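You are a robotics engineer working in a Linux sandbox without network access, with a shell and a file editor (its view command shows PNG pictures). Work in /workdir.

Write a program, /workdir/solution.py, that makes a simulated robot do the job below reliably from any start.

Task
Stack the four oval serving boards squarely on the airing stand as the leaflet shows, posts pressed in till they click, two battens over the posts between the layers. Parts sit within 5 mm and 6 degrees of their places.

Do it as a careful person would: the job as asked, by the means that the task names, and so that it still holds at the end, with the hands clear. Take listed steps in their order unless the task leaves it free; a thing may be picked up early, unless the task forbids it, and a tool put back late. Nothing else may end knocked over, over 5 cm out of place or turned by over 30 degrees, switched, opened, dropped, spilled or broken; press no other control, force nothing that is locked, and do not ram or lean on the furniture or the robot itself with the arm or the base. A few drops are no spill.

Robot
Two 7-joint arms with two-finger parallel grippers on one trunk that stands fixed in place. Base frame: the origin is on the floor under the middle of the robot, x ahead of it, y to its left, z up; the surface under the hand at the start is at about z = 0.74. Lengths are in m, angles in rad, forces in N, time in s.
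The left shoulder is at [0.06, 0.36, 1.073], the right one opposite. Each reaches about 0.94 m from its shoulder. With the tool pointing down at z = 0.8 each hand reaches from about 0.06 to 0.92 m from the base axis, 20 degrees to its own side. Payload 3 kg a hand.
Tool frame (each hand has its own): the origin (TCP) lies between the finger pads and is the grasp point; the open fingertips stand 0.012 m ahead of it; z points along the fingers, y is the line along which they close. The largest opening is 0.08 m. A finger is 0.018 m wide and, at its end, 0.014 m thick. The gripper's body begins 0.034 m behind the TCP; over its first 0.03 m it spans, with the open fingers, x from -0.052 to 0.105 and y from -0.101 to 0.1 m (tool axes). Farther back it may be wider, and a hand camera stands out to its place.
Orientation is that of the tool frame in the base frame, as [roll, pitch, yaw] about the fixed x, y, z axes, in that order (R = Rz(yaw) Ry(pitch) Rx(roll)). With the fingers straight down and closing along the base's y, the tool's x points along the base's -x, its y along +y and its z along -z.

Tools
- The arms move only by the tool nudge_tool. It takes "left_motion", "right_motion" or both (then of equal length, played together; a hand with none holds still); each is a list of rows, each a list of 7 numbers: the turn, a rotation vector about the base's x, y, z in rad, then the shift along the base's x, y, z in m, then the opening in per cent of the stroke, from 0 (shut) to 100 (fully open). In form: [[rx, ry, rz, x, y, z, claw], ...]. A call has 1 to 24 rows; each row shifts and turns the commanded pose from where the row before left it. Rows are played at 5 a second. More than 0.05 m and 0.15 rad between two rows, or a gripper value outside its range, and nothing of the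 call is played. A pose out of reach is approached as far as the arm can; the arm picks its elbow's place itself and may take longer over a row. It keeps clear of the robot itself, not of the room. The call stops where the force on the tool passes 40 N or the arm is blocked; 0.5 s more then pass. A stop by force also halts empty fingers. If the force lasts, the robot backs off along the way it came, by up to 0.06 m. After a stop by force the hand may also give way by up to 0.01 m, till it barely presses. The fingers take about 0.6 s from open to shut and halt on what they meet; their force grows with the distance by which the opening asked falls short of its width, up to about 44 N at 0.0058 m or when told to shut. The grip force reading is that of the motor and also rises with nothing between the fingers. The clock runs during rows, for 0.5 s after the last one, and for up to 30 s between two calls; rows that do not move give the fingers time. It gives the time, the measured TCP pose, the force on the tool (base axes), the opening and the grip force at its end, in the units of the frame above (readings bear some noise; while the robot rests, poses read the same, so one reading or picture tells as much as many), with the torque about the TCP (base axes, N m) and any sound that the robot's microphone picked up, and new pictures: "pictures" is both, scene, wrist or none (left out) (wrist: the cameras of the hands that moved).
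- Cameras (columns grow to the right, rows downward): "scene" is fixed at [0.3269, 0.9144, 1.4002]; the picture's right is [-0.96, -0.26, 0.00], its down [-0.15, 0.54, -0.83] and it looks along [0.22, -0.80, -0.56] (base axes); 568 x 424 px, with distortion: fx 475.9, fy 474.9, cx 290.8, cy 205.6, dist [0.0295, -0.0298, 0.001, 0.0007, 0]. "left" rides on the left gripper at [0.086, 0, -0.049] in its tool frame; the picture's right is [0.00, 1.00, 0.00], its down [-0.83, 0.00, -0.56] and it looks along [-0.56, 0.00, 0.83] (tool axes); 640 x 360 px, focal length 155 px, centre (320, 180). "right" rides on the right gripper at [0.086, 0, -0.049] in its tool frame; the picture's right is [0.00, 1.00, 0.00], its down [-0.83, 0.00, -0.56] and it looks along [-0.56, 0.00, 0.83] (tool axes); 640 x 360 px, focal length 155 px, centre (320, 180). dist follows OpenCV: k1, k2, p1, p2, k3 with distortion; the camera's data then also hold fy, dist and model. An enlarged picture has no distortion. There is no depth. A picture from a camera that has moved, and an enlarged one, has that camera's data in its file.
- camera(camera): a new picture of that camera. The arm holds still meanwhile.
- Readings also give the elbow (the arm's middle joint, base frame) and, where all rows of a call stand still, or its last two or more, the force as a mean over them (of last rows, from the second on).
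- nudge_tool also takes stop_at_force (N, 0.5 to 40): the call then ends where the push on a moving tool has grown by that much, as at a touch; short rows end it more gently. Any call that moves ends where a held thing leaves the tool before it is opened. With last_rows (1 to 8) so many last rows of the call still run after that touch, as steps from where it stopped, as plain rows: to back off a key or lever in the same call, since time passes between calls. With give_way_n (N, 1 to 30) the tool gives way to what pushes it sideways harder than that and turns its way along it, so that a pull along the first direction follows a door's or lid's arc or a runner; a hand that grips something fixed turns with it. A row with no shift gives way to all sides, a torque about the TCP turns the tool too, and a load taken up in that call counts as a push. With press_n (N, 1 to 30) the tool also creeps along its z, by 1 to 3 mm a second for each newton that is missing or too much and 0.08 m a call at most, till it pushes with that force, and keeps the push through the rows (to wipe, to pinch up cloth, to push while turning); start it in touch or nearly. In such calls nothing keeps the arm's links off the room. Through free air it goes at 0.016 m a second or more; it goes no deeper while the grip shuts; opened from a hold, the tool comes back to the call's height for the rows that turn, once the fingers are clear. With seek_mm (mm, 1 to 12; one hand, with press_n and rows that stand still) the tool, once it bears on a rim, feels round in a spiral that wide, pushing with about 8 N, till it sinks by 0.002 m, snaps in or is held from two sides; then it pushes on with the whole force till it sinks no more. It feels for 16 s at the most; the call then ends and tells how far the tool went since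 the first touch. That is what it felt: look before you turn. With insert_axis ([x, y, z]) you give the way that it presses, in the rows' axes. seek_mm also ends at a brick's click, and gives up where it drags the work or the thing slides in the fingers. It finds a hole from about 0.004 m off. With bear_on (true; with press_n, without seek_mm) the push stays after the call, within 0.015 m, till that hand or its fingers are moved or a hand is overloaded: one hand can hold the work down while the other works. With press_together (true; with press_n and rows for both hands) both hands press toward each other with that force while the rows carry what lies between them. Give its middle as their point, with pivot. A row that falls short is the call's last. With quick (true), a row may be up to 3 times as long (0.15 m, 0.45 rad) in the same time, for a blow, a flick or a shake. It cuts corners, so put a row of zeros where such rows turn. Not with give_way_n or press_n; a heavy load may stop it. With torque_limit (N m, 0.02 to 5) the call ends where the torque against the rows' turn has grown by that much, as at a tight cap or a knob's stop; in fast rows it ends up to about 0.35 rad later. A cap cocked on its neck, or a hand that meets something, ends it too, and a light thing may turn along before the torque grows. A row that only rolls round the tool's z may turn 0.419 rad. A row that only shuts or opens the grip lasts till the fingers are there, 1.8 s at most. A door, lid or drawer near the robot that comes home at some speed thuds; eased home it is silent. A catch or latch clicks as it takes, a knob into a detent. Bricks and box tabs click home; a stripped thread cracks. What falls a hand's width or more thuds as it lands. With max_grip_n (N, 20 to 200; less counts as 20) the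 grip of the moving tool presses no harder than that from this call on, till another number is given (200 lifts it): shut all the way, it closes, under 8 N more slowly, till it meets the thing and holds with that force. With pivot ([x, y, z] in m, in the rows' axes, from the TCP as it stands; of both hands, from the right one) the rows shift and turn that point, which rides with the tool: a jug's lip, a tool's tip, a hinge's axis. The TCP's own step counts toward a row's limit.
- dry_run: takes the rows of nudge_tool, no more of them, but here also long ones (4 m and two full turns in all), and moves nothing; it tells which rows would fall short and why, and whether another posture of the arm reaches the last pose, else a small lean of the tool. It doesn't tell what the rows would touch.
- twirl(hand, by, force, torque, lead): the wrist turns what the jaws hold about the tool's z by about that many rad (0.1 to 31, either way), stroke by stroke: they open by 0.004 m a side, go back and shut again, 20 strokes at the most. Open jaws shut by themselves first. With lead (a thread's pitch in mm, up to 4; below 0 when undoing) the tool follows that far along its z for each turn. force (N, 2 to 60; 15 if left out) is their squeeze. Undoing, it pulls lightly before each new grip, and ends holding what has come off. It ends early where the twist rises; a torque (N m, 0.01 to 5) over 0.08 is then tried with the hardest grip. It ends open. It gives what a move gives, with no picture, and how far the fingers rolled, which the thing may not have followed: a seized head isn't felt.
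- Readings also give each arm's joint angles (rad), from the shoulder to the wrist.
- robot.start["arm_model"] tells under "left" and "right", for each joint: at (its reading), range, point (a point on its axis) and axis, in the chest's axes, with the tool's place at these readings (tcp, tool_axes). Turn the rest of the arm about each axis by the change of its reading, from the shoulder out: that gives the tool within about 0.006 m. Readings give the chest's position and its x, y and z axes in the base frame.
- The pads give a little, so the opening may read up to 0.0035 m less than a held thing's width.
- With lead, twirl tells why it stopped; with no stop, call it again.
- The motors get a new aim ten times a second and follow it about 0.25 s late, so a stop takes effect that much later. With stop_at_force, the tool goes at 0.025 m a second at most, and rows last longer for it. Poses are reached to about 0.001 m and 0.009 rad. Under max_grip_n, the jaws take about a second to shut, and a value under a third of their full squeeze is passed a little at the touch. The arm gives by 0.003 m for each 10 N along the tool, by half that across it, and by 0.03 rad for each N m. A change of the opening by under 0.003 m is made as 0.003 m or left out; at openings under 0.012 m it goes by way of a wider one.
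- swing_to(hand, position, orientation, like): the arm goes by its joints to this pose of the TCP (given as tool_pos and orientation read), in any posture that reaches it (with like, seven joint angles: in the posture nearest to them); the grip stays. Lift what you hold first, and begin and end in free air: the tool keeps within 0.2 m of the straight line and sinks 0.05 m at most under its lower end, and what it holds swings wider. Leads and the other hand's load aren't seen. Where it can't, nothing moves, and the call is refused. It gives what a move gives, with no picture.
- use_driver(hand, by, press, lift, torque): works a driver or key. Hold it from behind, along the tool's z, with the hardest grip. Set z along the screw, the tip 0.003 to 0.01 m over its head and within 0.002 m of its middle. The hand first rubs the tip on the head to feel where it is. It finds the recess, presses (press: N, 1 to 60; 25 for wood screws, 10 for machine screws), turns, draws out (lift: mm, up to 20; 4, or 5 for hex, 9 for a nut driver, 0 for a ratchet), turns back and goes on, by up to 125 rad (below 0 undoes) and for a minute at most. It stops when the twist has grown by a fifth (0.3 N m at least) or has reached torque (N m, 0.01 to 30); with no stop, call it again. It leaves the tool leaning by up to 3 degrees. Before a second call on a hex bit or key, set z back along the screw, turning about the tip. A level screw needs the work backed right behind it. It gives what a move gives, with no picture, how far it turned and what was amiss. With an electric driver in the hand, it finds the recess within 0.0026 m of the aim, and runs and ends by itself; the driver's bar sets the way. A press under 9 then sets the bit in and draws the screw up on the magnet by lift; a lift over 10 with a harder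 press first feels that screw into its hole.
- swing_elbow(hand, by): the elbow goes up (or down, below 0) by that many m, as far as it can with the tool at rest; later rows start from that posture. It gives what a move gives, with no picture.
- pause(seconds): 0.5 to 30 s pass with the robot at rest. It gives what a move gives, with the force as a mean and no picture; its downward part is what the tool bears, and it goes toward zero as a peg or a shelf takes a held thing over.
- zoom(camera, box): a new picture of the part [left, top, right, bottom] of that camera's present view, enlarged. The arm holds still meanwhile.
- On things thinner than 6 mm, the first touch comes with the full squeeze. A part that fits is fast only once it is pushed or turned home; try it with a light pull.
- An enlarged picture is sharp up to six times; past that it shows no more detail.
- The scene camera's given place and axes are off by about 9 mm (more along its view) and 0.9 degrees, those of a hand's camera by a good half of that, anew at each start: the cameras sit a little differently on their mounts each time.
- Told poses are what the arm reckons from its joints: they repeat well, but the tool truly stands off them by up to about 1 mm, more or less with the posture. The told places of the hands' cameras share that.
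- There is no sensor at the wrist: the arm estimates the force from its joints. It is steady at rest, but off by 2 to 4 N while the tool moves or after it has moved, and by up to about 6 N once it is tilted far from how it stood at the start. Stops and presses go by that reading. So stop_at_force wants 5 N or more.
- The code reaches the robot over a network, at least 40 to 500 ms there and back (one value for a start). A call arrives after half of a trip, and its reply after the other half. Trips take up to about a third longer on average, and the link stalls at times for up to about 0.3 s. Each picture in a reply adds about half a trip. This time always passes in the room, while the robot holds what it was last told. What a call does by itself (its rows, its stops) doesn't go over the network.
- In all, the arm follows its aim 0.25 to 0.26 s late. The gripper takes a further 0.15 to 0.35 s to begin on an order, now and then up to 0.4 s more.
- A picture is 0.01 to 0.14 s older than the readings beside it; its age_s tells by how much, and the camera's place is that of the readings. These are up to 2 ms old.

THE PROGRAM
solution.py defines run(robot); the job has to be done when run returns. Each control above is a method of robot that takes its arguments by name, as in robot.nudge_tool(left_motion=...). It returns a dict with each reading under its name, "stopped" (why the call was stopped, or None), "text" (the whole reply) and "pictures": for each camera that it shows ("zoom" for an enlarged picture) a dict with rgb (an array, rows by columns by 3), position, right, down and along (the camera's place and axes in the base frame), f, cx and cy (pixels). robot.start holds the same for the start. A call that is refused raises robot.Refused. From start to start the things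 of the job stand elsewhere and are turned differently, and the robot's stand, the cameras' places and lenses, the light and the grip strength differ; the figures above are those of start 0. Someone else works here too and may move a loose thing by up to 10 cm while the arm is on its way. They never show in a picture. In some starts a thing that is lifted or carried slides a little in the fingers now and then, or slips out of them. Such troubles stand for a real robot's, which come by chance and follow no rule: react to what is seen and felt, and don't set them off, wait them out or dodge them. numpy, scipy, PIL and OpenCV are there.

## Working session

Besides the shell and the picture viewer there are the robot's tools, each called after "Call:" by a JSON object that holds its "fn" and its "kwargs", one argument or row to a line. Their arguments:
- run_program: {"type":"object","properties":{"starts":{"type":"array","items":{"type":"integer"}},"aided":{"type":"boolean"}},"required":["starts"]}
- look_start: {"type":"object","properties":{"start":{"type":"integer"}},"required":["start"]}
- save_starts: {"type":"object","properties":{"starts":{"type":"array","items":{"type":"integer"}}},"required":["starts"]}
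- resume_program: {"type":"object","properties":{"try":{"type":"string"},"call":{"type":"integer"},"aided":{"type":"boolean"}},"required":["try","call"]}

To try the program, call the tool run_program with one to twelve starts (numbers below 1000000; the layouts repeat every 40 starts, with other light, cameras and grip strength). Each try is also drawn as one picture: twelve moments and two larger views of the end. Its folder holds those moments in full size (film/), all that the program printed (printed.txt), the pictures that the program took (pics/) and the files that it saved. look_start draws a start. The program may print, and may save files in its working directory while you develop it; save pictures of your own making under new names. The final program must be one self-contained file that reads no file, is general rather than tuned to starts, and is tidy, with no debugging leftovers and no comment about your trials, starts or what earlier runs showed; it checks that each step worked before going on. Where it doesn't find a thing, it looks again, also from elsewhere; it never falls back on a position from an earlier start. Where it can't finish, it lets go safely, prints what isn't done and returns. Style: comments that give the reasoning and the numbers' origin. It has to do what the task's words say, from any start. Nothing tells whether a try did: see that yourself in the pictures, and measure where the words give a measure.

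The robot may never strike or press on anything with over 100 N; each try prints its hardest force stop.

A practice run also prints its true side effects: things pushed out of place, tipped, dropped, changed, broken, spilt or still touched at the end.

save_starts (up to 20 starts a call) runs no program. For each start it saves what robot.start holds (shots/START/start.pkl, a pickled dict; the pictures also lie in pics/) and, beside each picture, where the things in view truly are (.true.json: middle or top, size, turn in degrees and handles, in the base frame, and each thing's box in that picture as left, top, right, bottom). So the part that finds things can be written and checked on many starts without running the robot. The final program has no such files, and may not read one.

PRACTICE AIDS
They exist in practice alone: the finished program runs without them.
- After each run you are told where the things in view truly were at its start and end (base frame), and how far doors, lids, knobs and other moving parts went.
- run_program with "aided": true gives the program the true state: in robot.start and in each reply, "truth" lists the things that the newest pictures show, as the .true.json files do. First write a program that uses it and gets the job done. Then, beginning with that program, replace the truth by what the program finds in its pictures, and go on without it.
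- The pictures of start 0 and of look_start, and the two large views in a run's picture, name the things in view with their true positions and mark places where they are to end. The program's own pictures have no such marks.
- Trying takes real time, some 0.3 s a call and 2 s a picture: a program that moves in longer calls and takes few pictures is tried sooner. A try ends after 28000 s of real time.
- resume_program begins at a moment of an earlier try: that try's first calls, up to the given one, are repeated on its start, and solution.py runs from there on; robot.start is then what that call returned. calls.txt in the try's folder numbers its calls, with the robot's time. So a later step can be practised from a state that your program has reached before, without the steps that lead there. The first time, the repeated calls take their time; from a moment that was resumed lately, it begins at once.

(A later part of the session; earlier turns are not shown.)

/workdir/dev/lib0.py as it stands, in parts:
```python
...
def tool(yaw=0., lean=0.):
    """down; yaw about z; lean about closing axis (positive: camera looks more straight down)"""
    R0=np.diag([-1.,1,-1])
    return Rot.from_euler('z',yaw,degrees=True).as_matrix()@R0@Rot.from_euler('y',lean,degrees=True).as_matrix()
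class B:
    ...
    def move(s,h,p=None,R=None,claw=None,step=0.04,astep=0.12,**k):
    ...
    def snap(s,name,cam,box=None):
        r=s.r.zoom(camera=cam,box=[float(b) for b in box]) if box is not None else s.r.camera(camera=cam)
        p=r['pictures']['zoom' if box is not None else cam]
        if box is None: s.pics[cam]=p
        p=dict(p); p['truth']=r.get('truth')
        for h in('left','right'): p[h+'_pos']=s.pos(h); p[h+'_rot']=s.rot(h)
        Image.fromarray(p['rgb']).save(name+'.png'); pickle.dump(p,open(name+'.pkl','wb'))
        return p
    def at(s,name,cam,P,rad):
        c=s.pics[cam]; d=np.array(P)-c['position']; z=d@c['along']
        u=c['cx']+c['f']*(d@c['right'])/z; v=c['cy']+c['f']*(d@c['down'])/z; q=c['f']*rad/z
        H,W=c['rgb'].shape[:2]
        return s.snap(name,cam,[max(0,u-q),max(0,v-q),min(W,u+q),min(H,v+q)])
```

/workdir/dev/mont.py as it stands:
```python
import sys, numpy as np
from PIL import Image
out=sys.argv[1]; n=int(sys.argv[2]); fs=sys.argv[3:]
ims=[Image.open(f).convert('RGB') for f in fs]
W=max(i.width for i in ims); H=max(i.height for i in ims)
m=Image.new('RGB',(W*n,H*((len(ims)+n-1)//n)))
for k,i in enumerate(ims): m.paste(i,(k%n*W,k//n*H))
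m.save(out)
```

View /tmp/a.png

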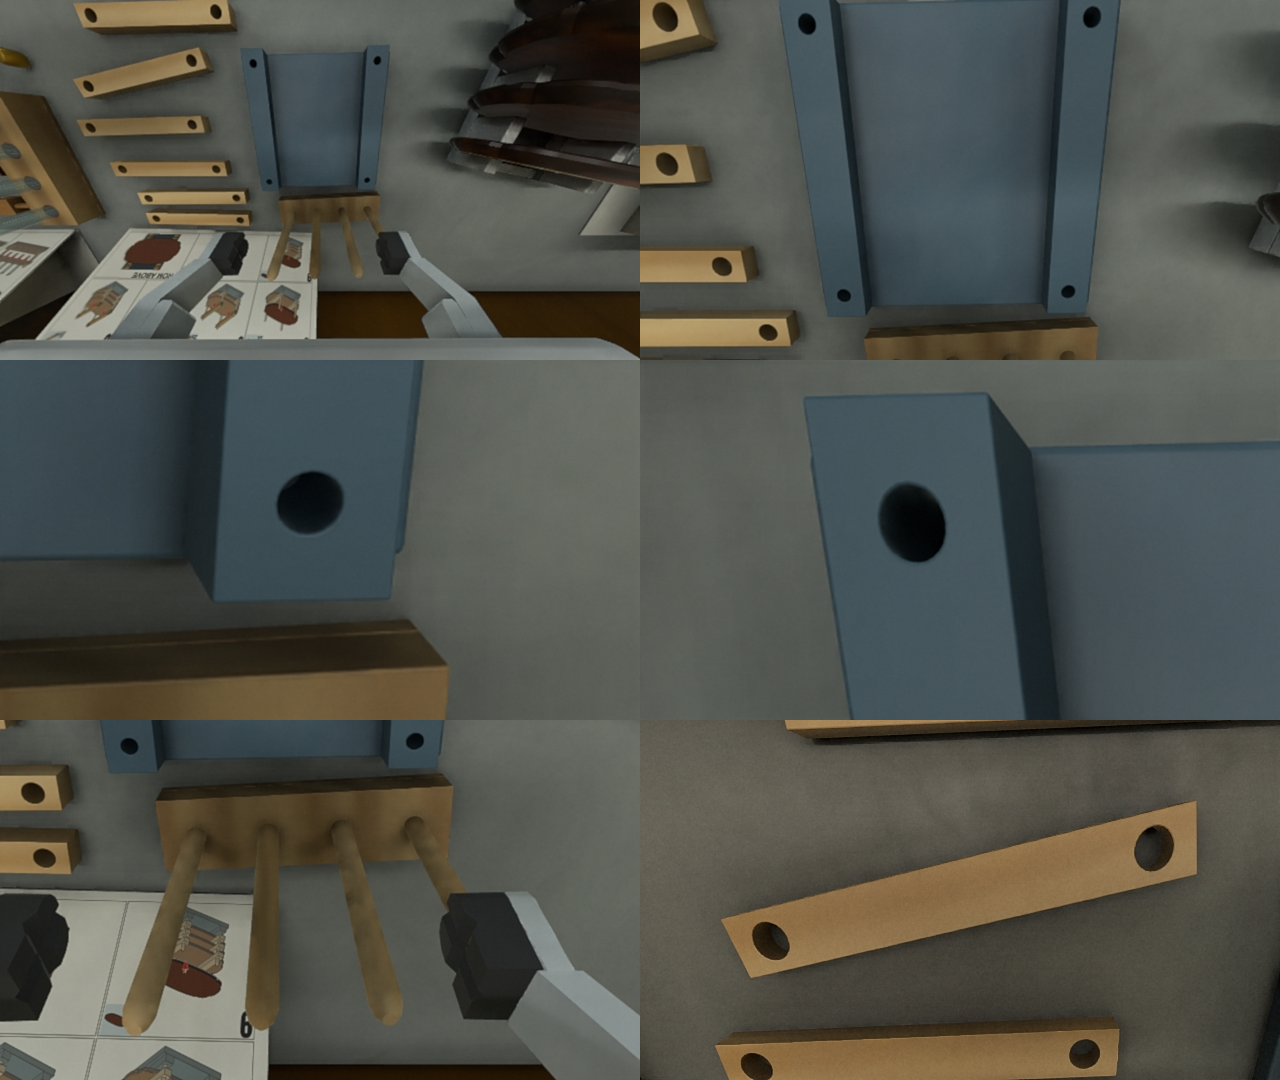

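View /tmp/b.png

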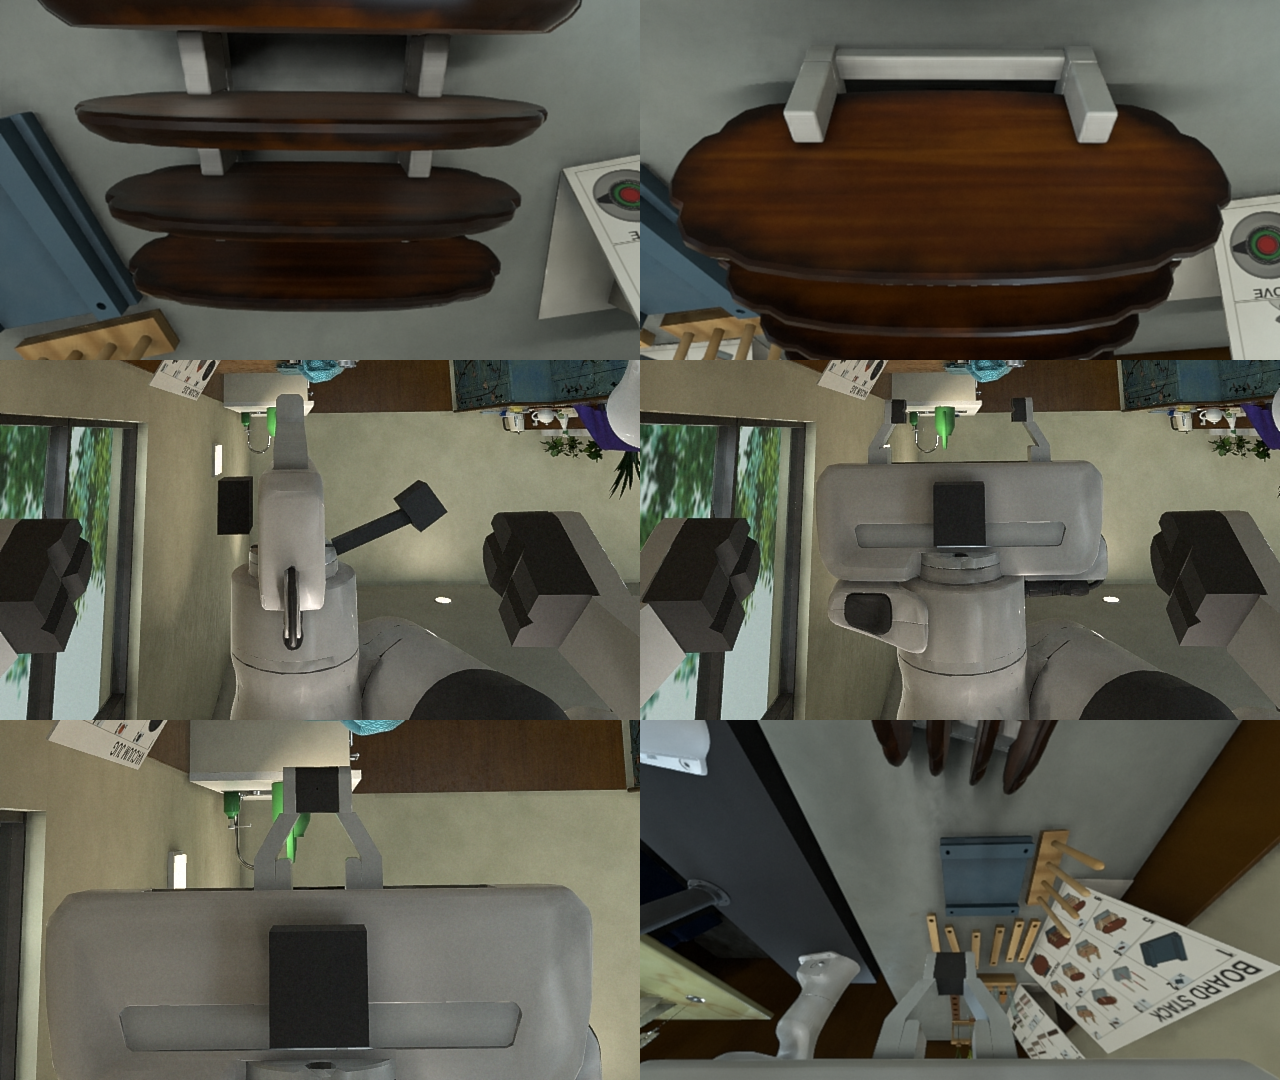

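```bash
cd /workdir; cat > dev/geo.py <<'E'
import numpy as np, pickle, cv2
from PIL import Image
def load(f): return pickle.load(open(f,'rb'))
def ray(c,u,v): return c['along']+c['right']*(u-c['cx'])/c['f']+c['down']*(v-c['cy'])/c['f']
def onz(c,u,v,z):
    d=ray(c,u,v); return c['position']+d*(z-c['position'][2])/d[2]
def onplane(c,u,v,p,n):
    d=ray(c,u,v); return c['position']+d*((np.array(p)-c['position'])@n)/(d@n)
def proj(c,P):
    d=np.asarray(P)-c['position']; z=d@c['along']
    return np.stack([c['cx']+c['f']*(d@c['right'])/z,c['cy']+c['f']*(d@c['down'])/z],-1)
def rect(c,o,ex,ey,w,h,res):
    a=np.arange(-w/2,w/2,res); b=np.arange(-h/2,h/2,res)
    P=np.array(o)+a[None,:,None]*np.array(ex)+b[:,None,None]*np.array(ey)
    uv=proj(c,P).astype(np.float32)
    return cv2.remap(c['rgb'],uv[...,0]-.5,uv[...,1]-.5,cv2.INTER_CUBIC)
def grid(im,res,step=0.01,col=(0,255,0)):
    im=im.copy(); H,W=im.shape[:2]; ov=im.copy()
    for k in range(-60,61):
        x=int(round(W/2+k*step/res)); y=int(round(H/2+k*step/res))
        c=(255,0,0) if k%5==0 else col
        if 0<=x<W: ov[:,x]=c
        if 0<=y<H: ov[y,:]=c
    return (im*.75+ov*.25).astype(np.uint8)
E
cat > /tmp/a.py <<'E'
import sys; sys.path.insert(0,'dev')
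from geo import *
D='runs/005_start0/'
H=[]
for n,z in [(f'hole{i}',.782) for i in range(4)]+[('batz',.76)]:
    c=load(D+n+'.pkl'); g=c['rgb'].astype(float).mean(2)
    m=(g<(45 if n!='batz' else 70)).astype(np.uint8); m=cv2.morphologyEx(m,cv2.MORPH_CLOSE,np.ones((5,5)))
    for k in cv2.findContours(m,cv2.RETR_EXTERNAL,cv2.CHAIN_APPROX_NONE)[0]:
        if cv2.contourArea(k)<400: continue
        P=np.array([onz(c,u+.5,v+.5,z)[:2] for u,v in k[:,0]])*1000
        e=cv2.fitEllipse(P.astype(np.float32))
        if e[1][1]<20: print(n,np.round(e[0],1),np.round(e[1],1)); H.append(e[0])
H=np.array(H)
print([np.linalg.norm(H[a]-H[b]).round(1) for a,b in[(0,1),(2,3),(0,2),(1,3)]])
c=load(D+'batz.pkl'); Q=np.array([onz(c,u,v,.76) for u,v in[(82.5,199.5),(556.5,81),(556.5,153),(112,257.5)]]); print(Q, np.linalg.norm(Q-np.roll(Q,1,0),axis=1))
c=load(D+'gripz.pkl'); p=c['left_pos']; R=c['left_rot']
a=grid(rect(c,p+R@[0,0,-.07],R[:,0],R[:,2],.26,.2,.0004),.0004)
c=load(D+'grip2z.pkl'); p=c['left_pos']; R=c['left_rot']
b=grid(rect(c,p+R@[-.0,0,-.07],R[:,1],R[:,2],.26,.2,.0004),.0004)
c=load(D+'boards2z.pkl'); t=np.radians(-101); ex=np.array([np.cos(t),np.sin(t),0]); n=np.array([-ex[1],ex[0],0])
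d=grid(rect(c,np.array([.496,.423,.832])-n*.009,ex,[0,0,-1],.36,.2,.0005),.0005)
c=load(D+'boardsz.pkl')
e=grid(rect(c,np.array([.553,.411,.9]),ex,-n,.29,.2,.0005),.0005)
Image.fromarray(np.vstack([np.hstack([a,b]),np.hstack([d,e])])).save('/tmp/a.png')
E
python3 /tmp/a.py
```

```text
hole0 [698.8 125.7] [10.7 10.7]
hole1 [702.3 -46.3] [10.7 10.9]
hole2 [523.8 122.5] [10.7 10.8]
hole3 [527.1 -49.7] [10.8 10.8]
batz [ 617.5 -342.4] [15.7 16.2]
batz [ 610.  -166.6] [15.8 15.9]
batz [ 554.9 -316.2] [15.9 16.2]
batz [ 518.8 -143.9] [16. 16.]
[np.float64(172.0), np.float64(172.3), np.float64(175.1), np.float64(175.3)]
[[ 0.5456942  -0.33534207  0.76      ]
 [ 0.50260961 -0.12932882  0.76      ]
 [ 0.52753055 -0.12422106  0.76      ]
 [ 0.57096776 -0.33006949  0.76      ]] [0.02581769 0.21047029 0.02543899 0.21038148]
```

View /tmp/a.png

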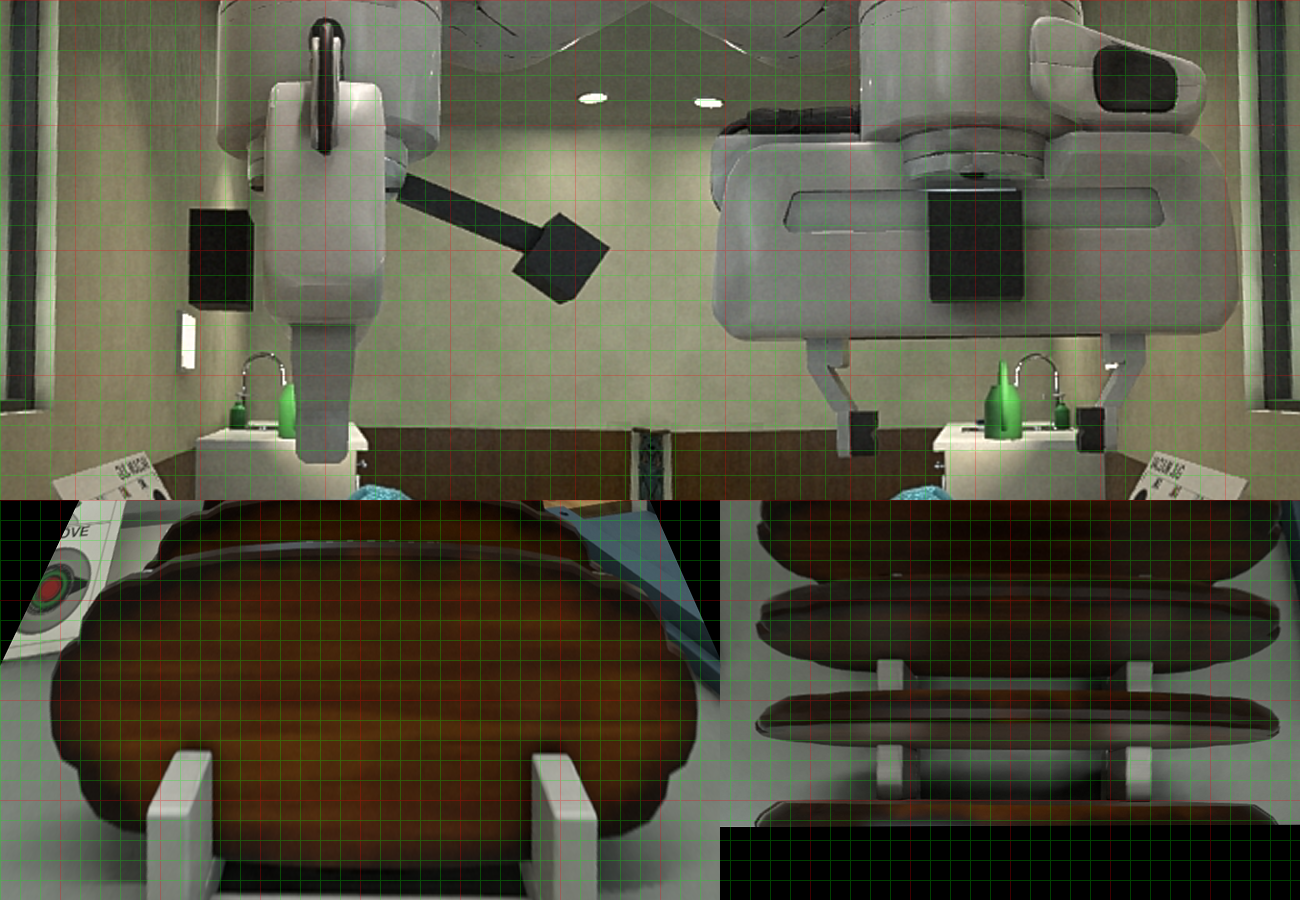

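```bash
cd /workdir; cat > dev/e2.py <<'E'
def look(c, tgt, yaw):
    pass
def run(robot):
    b=B(robot)
    b.move('left',[0.50,0.20,1.05],tool(79,0))
    b.move('left',[0.482,0.35,0.97],tool(79,0))
    b.snap('e','left'); b.at('e1','left',[0.468,0.28,0.86],0.035); b.at('e2','left',[0.485,0.37,0.905],0.025)
    b.move('left',[0.45,0.185,0.95],tool(79,-20))
    b.move('left',[0.45,0.185,0.87],tool(79,-40))
    b.snap('f','left'); b.at('f1','left',[0.466,0.267,0.84],0.03); b.at('f2','left',[0.49,0.28,0.85],0.08)
    b.move('left',[0.45,0.185,1.0],tool(79,-20))
    b.move('left',[0.55,0.3,1.05],tool(0,0))
    b.move('left',[0.72,0.38,1.03],tool(-11,30))
    b.snap('g','left'); b.at('g1','left',[0.667,0.388,0.85],0.12)
    b.move('right',[0.78,-0.17,0.92],tool(0,-30))
    b.snap('h','right')
    for i,(x,y) in enumerate([(200,60),(300,60),(400,60)]):
        b.snap(f'h{i}','right',[x-70,y,x+70,y+80])
    for i,(x,y) in enumerate([(200,130),(300,130),(400,130)]):
        b.snap(f'h{i+3}','right',[x-70,y,x+70,y+80])
E
cat dev/lib0.py dev/e2.py > solution.py
```

```text
(no output)
```

Call:
{"fn": "run_program", "kwargs": {
  "starts": [0]
}}

```text
start 0: the program ran to its end; ended at 21 s after 23 calls; force stops 0; side effects: none; picture: runs/006_start0/film.png
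truly, at the start (base frame, m): airing stand middle [0.617, 0.043, 0.761], turned -89.0 degrees; oval serving board middle [0.496, 0.423, 0.832], turned -101.0 degrees; spacer batten middle [0.468, -0.18, 0.75], turned -179.0 degrees; spacer batten middle [0.538, -0.227, 0.75], turned -169.0 degrees; oval serving board middle [0.553, 0.411, 0.832], turned -101.0 degrees; spacer batten middle [0.613, -0.253, 0.75], turned -178.0 degrees; spacer batten middle [0.688, -0.23, 0.75], turned 180.0 degrees; oval serving board middle [0.61, 0.4, 0.832], turned -101.0 degrees; spacer batten middle [0.747, -0.203, 0.75], turned -180.0 degrees; spacer batten middle [0.796, -0.204, 0.75], turned 179.0 degrees; oval serving board middle [0.667, 0.388, 0.832], turned -101.0 degrees; corner post middle [0.77, 0.142, 0.826], turned 93.0 degrees; corner post middle [0.773, 0.092, 0.826], turned 93.0 degrees; corner post middle [0.775, 0.042, 0.826], turned 93.0 degrees; corner post middle [0.778, -0.008, 0.826], turned 93.0 degrees; glass tube middle [0.595, -0.455, 0.818], turned 90.0 degrees
truly, at the end (base frame, m): airing stand middle [0.617, 0.043, 0.761], turned -89.0 degrees; oval serving board middle [0.496, 0.423, 0.832], turned -101.0 degrees; spacer batten middle [0.468, -0.18, 0.75], turned -179.0 degrees; spacer batten middle [0.538, -0.227, 0.75], turned -169.0 degrees; oval serving board middle [0.553, 0.411, 0.832], turned -101.0 degrees; spacer batten middle [0.613, -0.253, 0.75], turned -178.0 degrees; spacer batten middle [0.688, -0.23, 0.75], turned 180.0 degrees; oval serving board middle [0.61, 0.4, 0.832], turned -101.0 degrees; spacer batten middle [0.747, -0.203, 0.75], turned -180.0 degrees; spacer batten middle [0.796, -0.204, 0.75], turned 179.0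 degrees; oval serving board middle [0.667, 0.388, 0.832], turned -101.0 degrees; corner post middle [0.77, 0.142, 0.826], turned 93.0 degrees; corner post middle [0.773, 0.092, 0.826], turned 93.0 degrees; corner post middle [0.775, 0.042, 0.826], turned 93.0 degrees; corner post middle [0.778, -0.008, 0.826], turned 93.0 degrees; board stack leaflet middle [0.931, -0.169, 0.873], turned -92.0 degrees
left move [0.5  0.2  1.05] err [ 0.2 -0.9 -0.1] 0.07 F [-0.2, -0.3, 1.3] op 0.0801 q [0.145, -0.215, 0.199, 2.363, 0.049, 0.99, 1.689] t 3.0
left move [0.482 0.35  0.97 ] err [ 0.   0.3 -0.6] 0.14 F [-0.3, -2.0, 0.0] op 0.0801 q [0.005, -0.222, 0.016, 2.608, 0.009, 0.756, 1.393] t 4.5
left move [0.45  0.185 0.95 ] err [ 0.1 -0.7  0.5] 0.18 F [-0.1, 0.5, -0.9] op 0.0801 q [-0.428, -0.183, 0.956, 2.532, -0.246, 0.845, 2.066] t 7.3
left move [0.45  0.185 0.87 ] err [ 0.6  0.3 -0.2] 0.3 F [-1.3, -0.3, -0.2] op 0.0801 q [-1.201, -0.66, 1.888, 2.464, 0.01, 0.799, 2.023] t 8.9
left move [0.45  0.185 1.   ] err [-0.3 -0.9 -0.3] 0.4 F [-0.2, -2.3, -1.5] op 0.0801 q [-0.707, -0.586, 1.215, 2.492, 0.251, 0.972, 1.649] t 11.0
left move [0.55 0.3  1.05] err [1.1 1.5 0.4] 0.23 F [-0.6, -1.5, -0.1] op 0.0801 q [-0.541, -0.168, 0.642, 2.279, 0.117, 1.0, 0.026] t 13.9
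left move [0.72 0.38 1.03] err [ 0.  -0.3 -1.3] 0.3 F [-0.2, -0.5, -1.3] op 0.0801 q [-0.234, 0.916, 0.517, 0.813, -0.438, 2.011, -0.061] t 15.8
right move [ 0.78 -0.17  0.92] err [-0.3 -1.1  1.1] 0.22 F [0.3, 0.7, -1.3] op 0.0801 q [0.293, 0.602, -0.056, 1.784, -0.389, 0.262, 0.607] t 19.3
```

```bash
cd /workdir/runs/006_start0; python3 ../../dev/mont.py /tmp/a.png 2 e.png e2.png f1.png f2.png g1.png h.png
```

```text
(no output)
```

View /tmp/a.png

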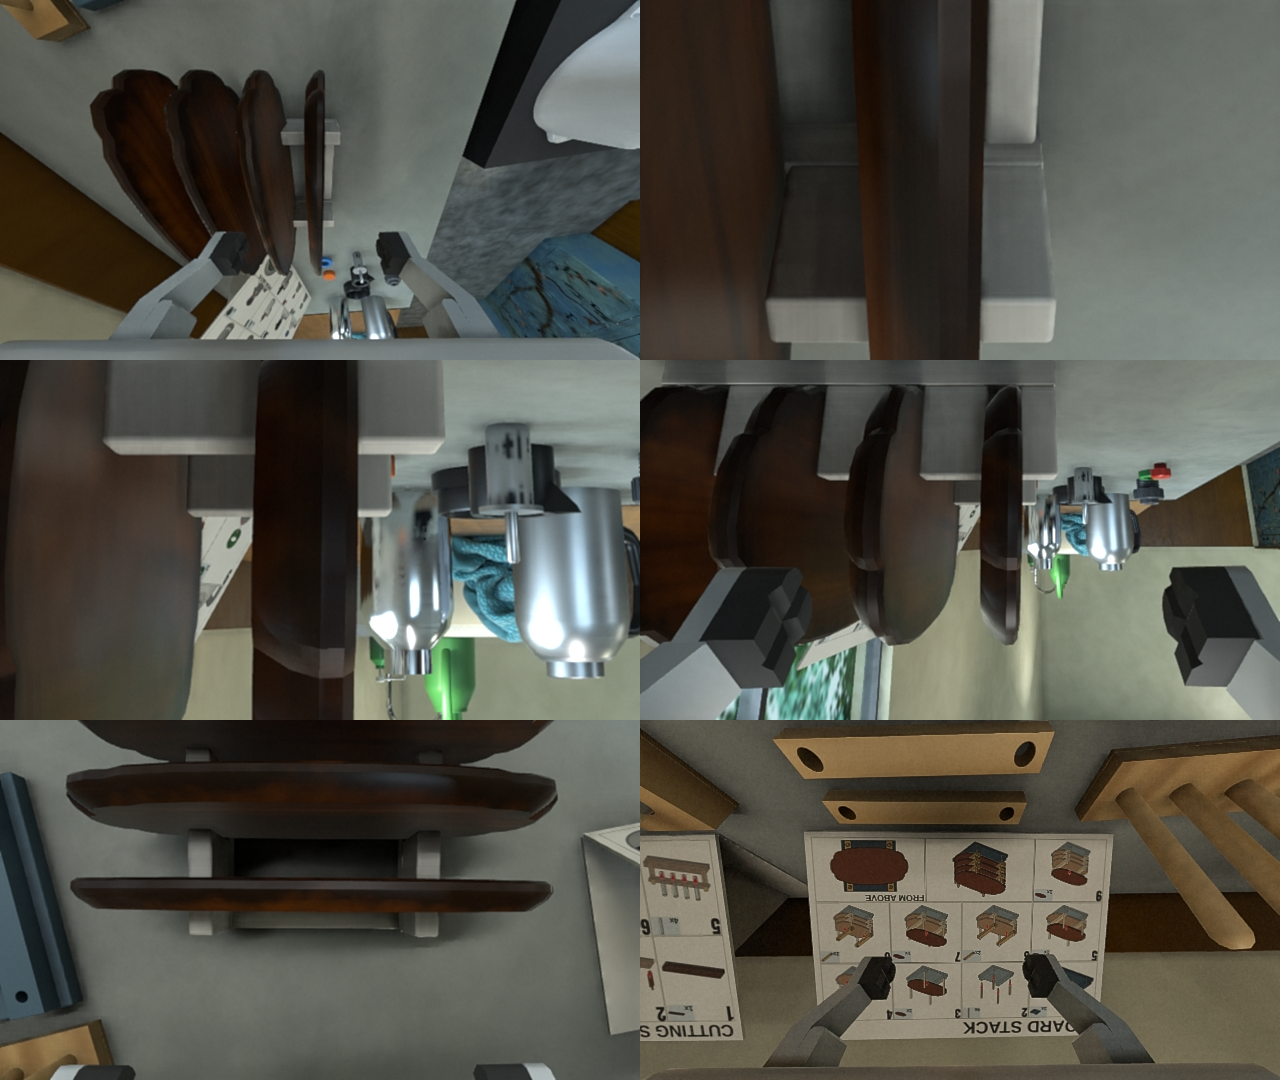

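```bash
cd /workdir/runs/006_start0; python3 -c "
from PIL import Image
import numpy as np
a=[(255*(np.array(Image.open(f'h{i}.png').rotate(180))/255.)**.6).astype('uint8') for i in (4,3)]
b=[(255*(np.array(Image.open(f'{i}.png'))/255.)**.5).astype('uint8') for i in ('f1','e2')]
Image.fromarray(np.vstack([np.hstack(a),np.hstack(b)])).save('/tmp/a.png')"
```

```text
(no output)
```

View /tmp/a.png

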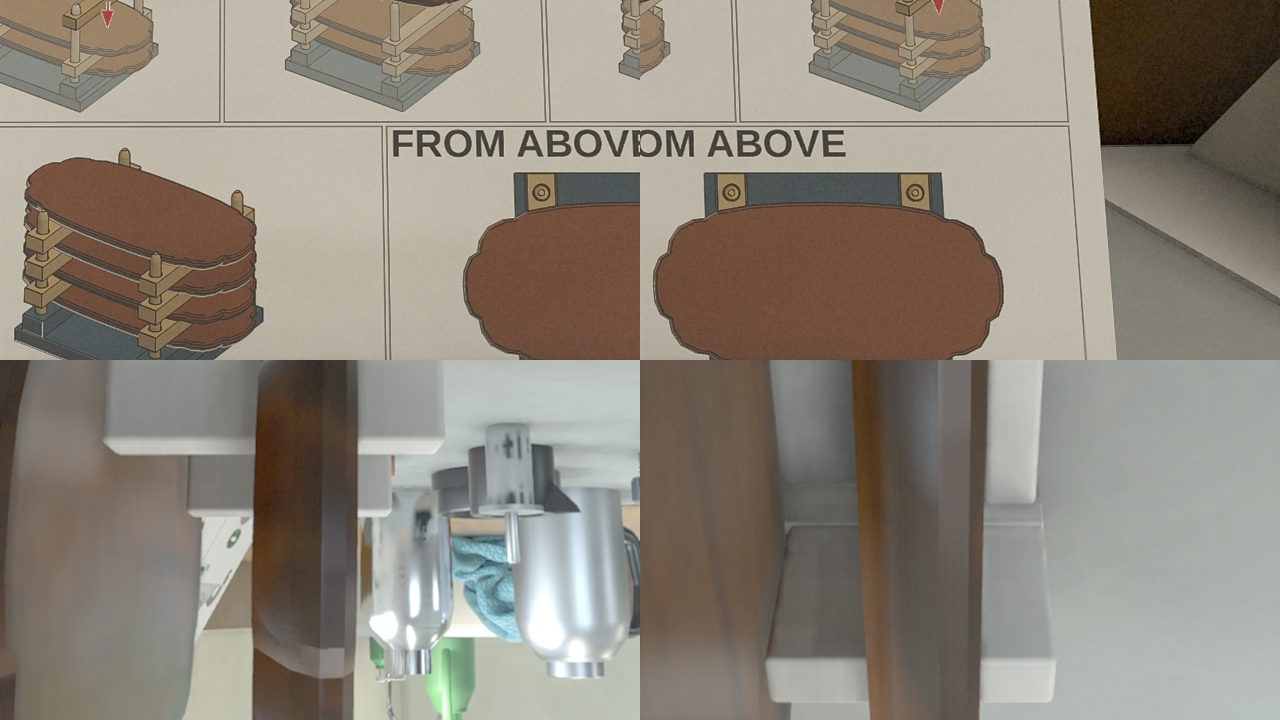

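```bash
cd /workdir; cat > /tmp/a.py <<'E'
import sys; sys.path.insert(0,'dev')
from geo import *
c=load('runs/006_start0/h.pkl')
for u,v in [(165,111),(473,113)]: print('foot',onz(c,u,v,.742))
print('batten', onz(c,208,93,.76), onz(c,366,94,.76))
A=onz(c,165,111,.742);B=onz(c,473,113,.742)
# top corners lie square to the foot line
e=(B-A)/np.linalg.norm(B-A)
for P,(u,v) in [(A,(179,310)),(B,(460,317))]: print('top',onplane(c,u,v,P,e))
ims=[]
for s in range(40):
    d=pickle.load(open(f'shots/{s}/start.pkl','rb'))
    ims.append(d['pictures']['right']['rgb'][20:290,170:510])
Image.fromarray(np.vstack([np.hstack(ims[i*5:i*5+5]) for i in range(4)])).save('/tmp/a.png')
Image.fromarray(np.vstack([np.hstack(ims[i*5:i*5+5]) for i in range(4,8)])).save('/tmp/b.png')
E
python3 /tmp/a.py; grep -h -o '"name": "[a-z ]*\(leaflet\|basket\)"[^}]*}' shots/*/pics/*.true.json | head -3; python3 -c "import mujoco" 
```

```text
foot [ 0.83314548 -0.38516285  0.742     ]
foot [0.8371107  0.04410492 0.742     ]
batten [ 0.79403758 -0.29443246  0.76      ] [ 0.79546373 -0.11944847  0.76      ]
top [ 0.98043387 -0.38652338  0.99778142]
top [0.98497246 0.0427391  1.00730034]
"name": "tea leaf basket", "centre": [0.439, 0.755, 0.781], "size": [0.039, 0.039, 0.083], "yaw": 90.0, "tilt": 0, "foot_top_z": [0.74, 0.823], "box": [382, 146, 411, 174]}
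"name": "tea leaf basket", "centre": [0.439, 0.755, 0.781], "size": [0.039, 0.039, 0.083], "yaw": 90.0, "tilt": 0, "foot_top_z": [0.74, 0.823]}
"name": "tea leaf basket", "centre": [0.439, 0.755, 0.781], "size": [0.039, 0.039, 0.083], "yaw": 90.0, "tilt": 0, "foot_top_z": [0.74, 0.823]}
```

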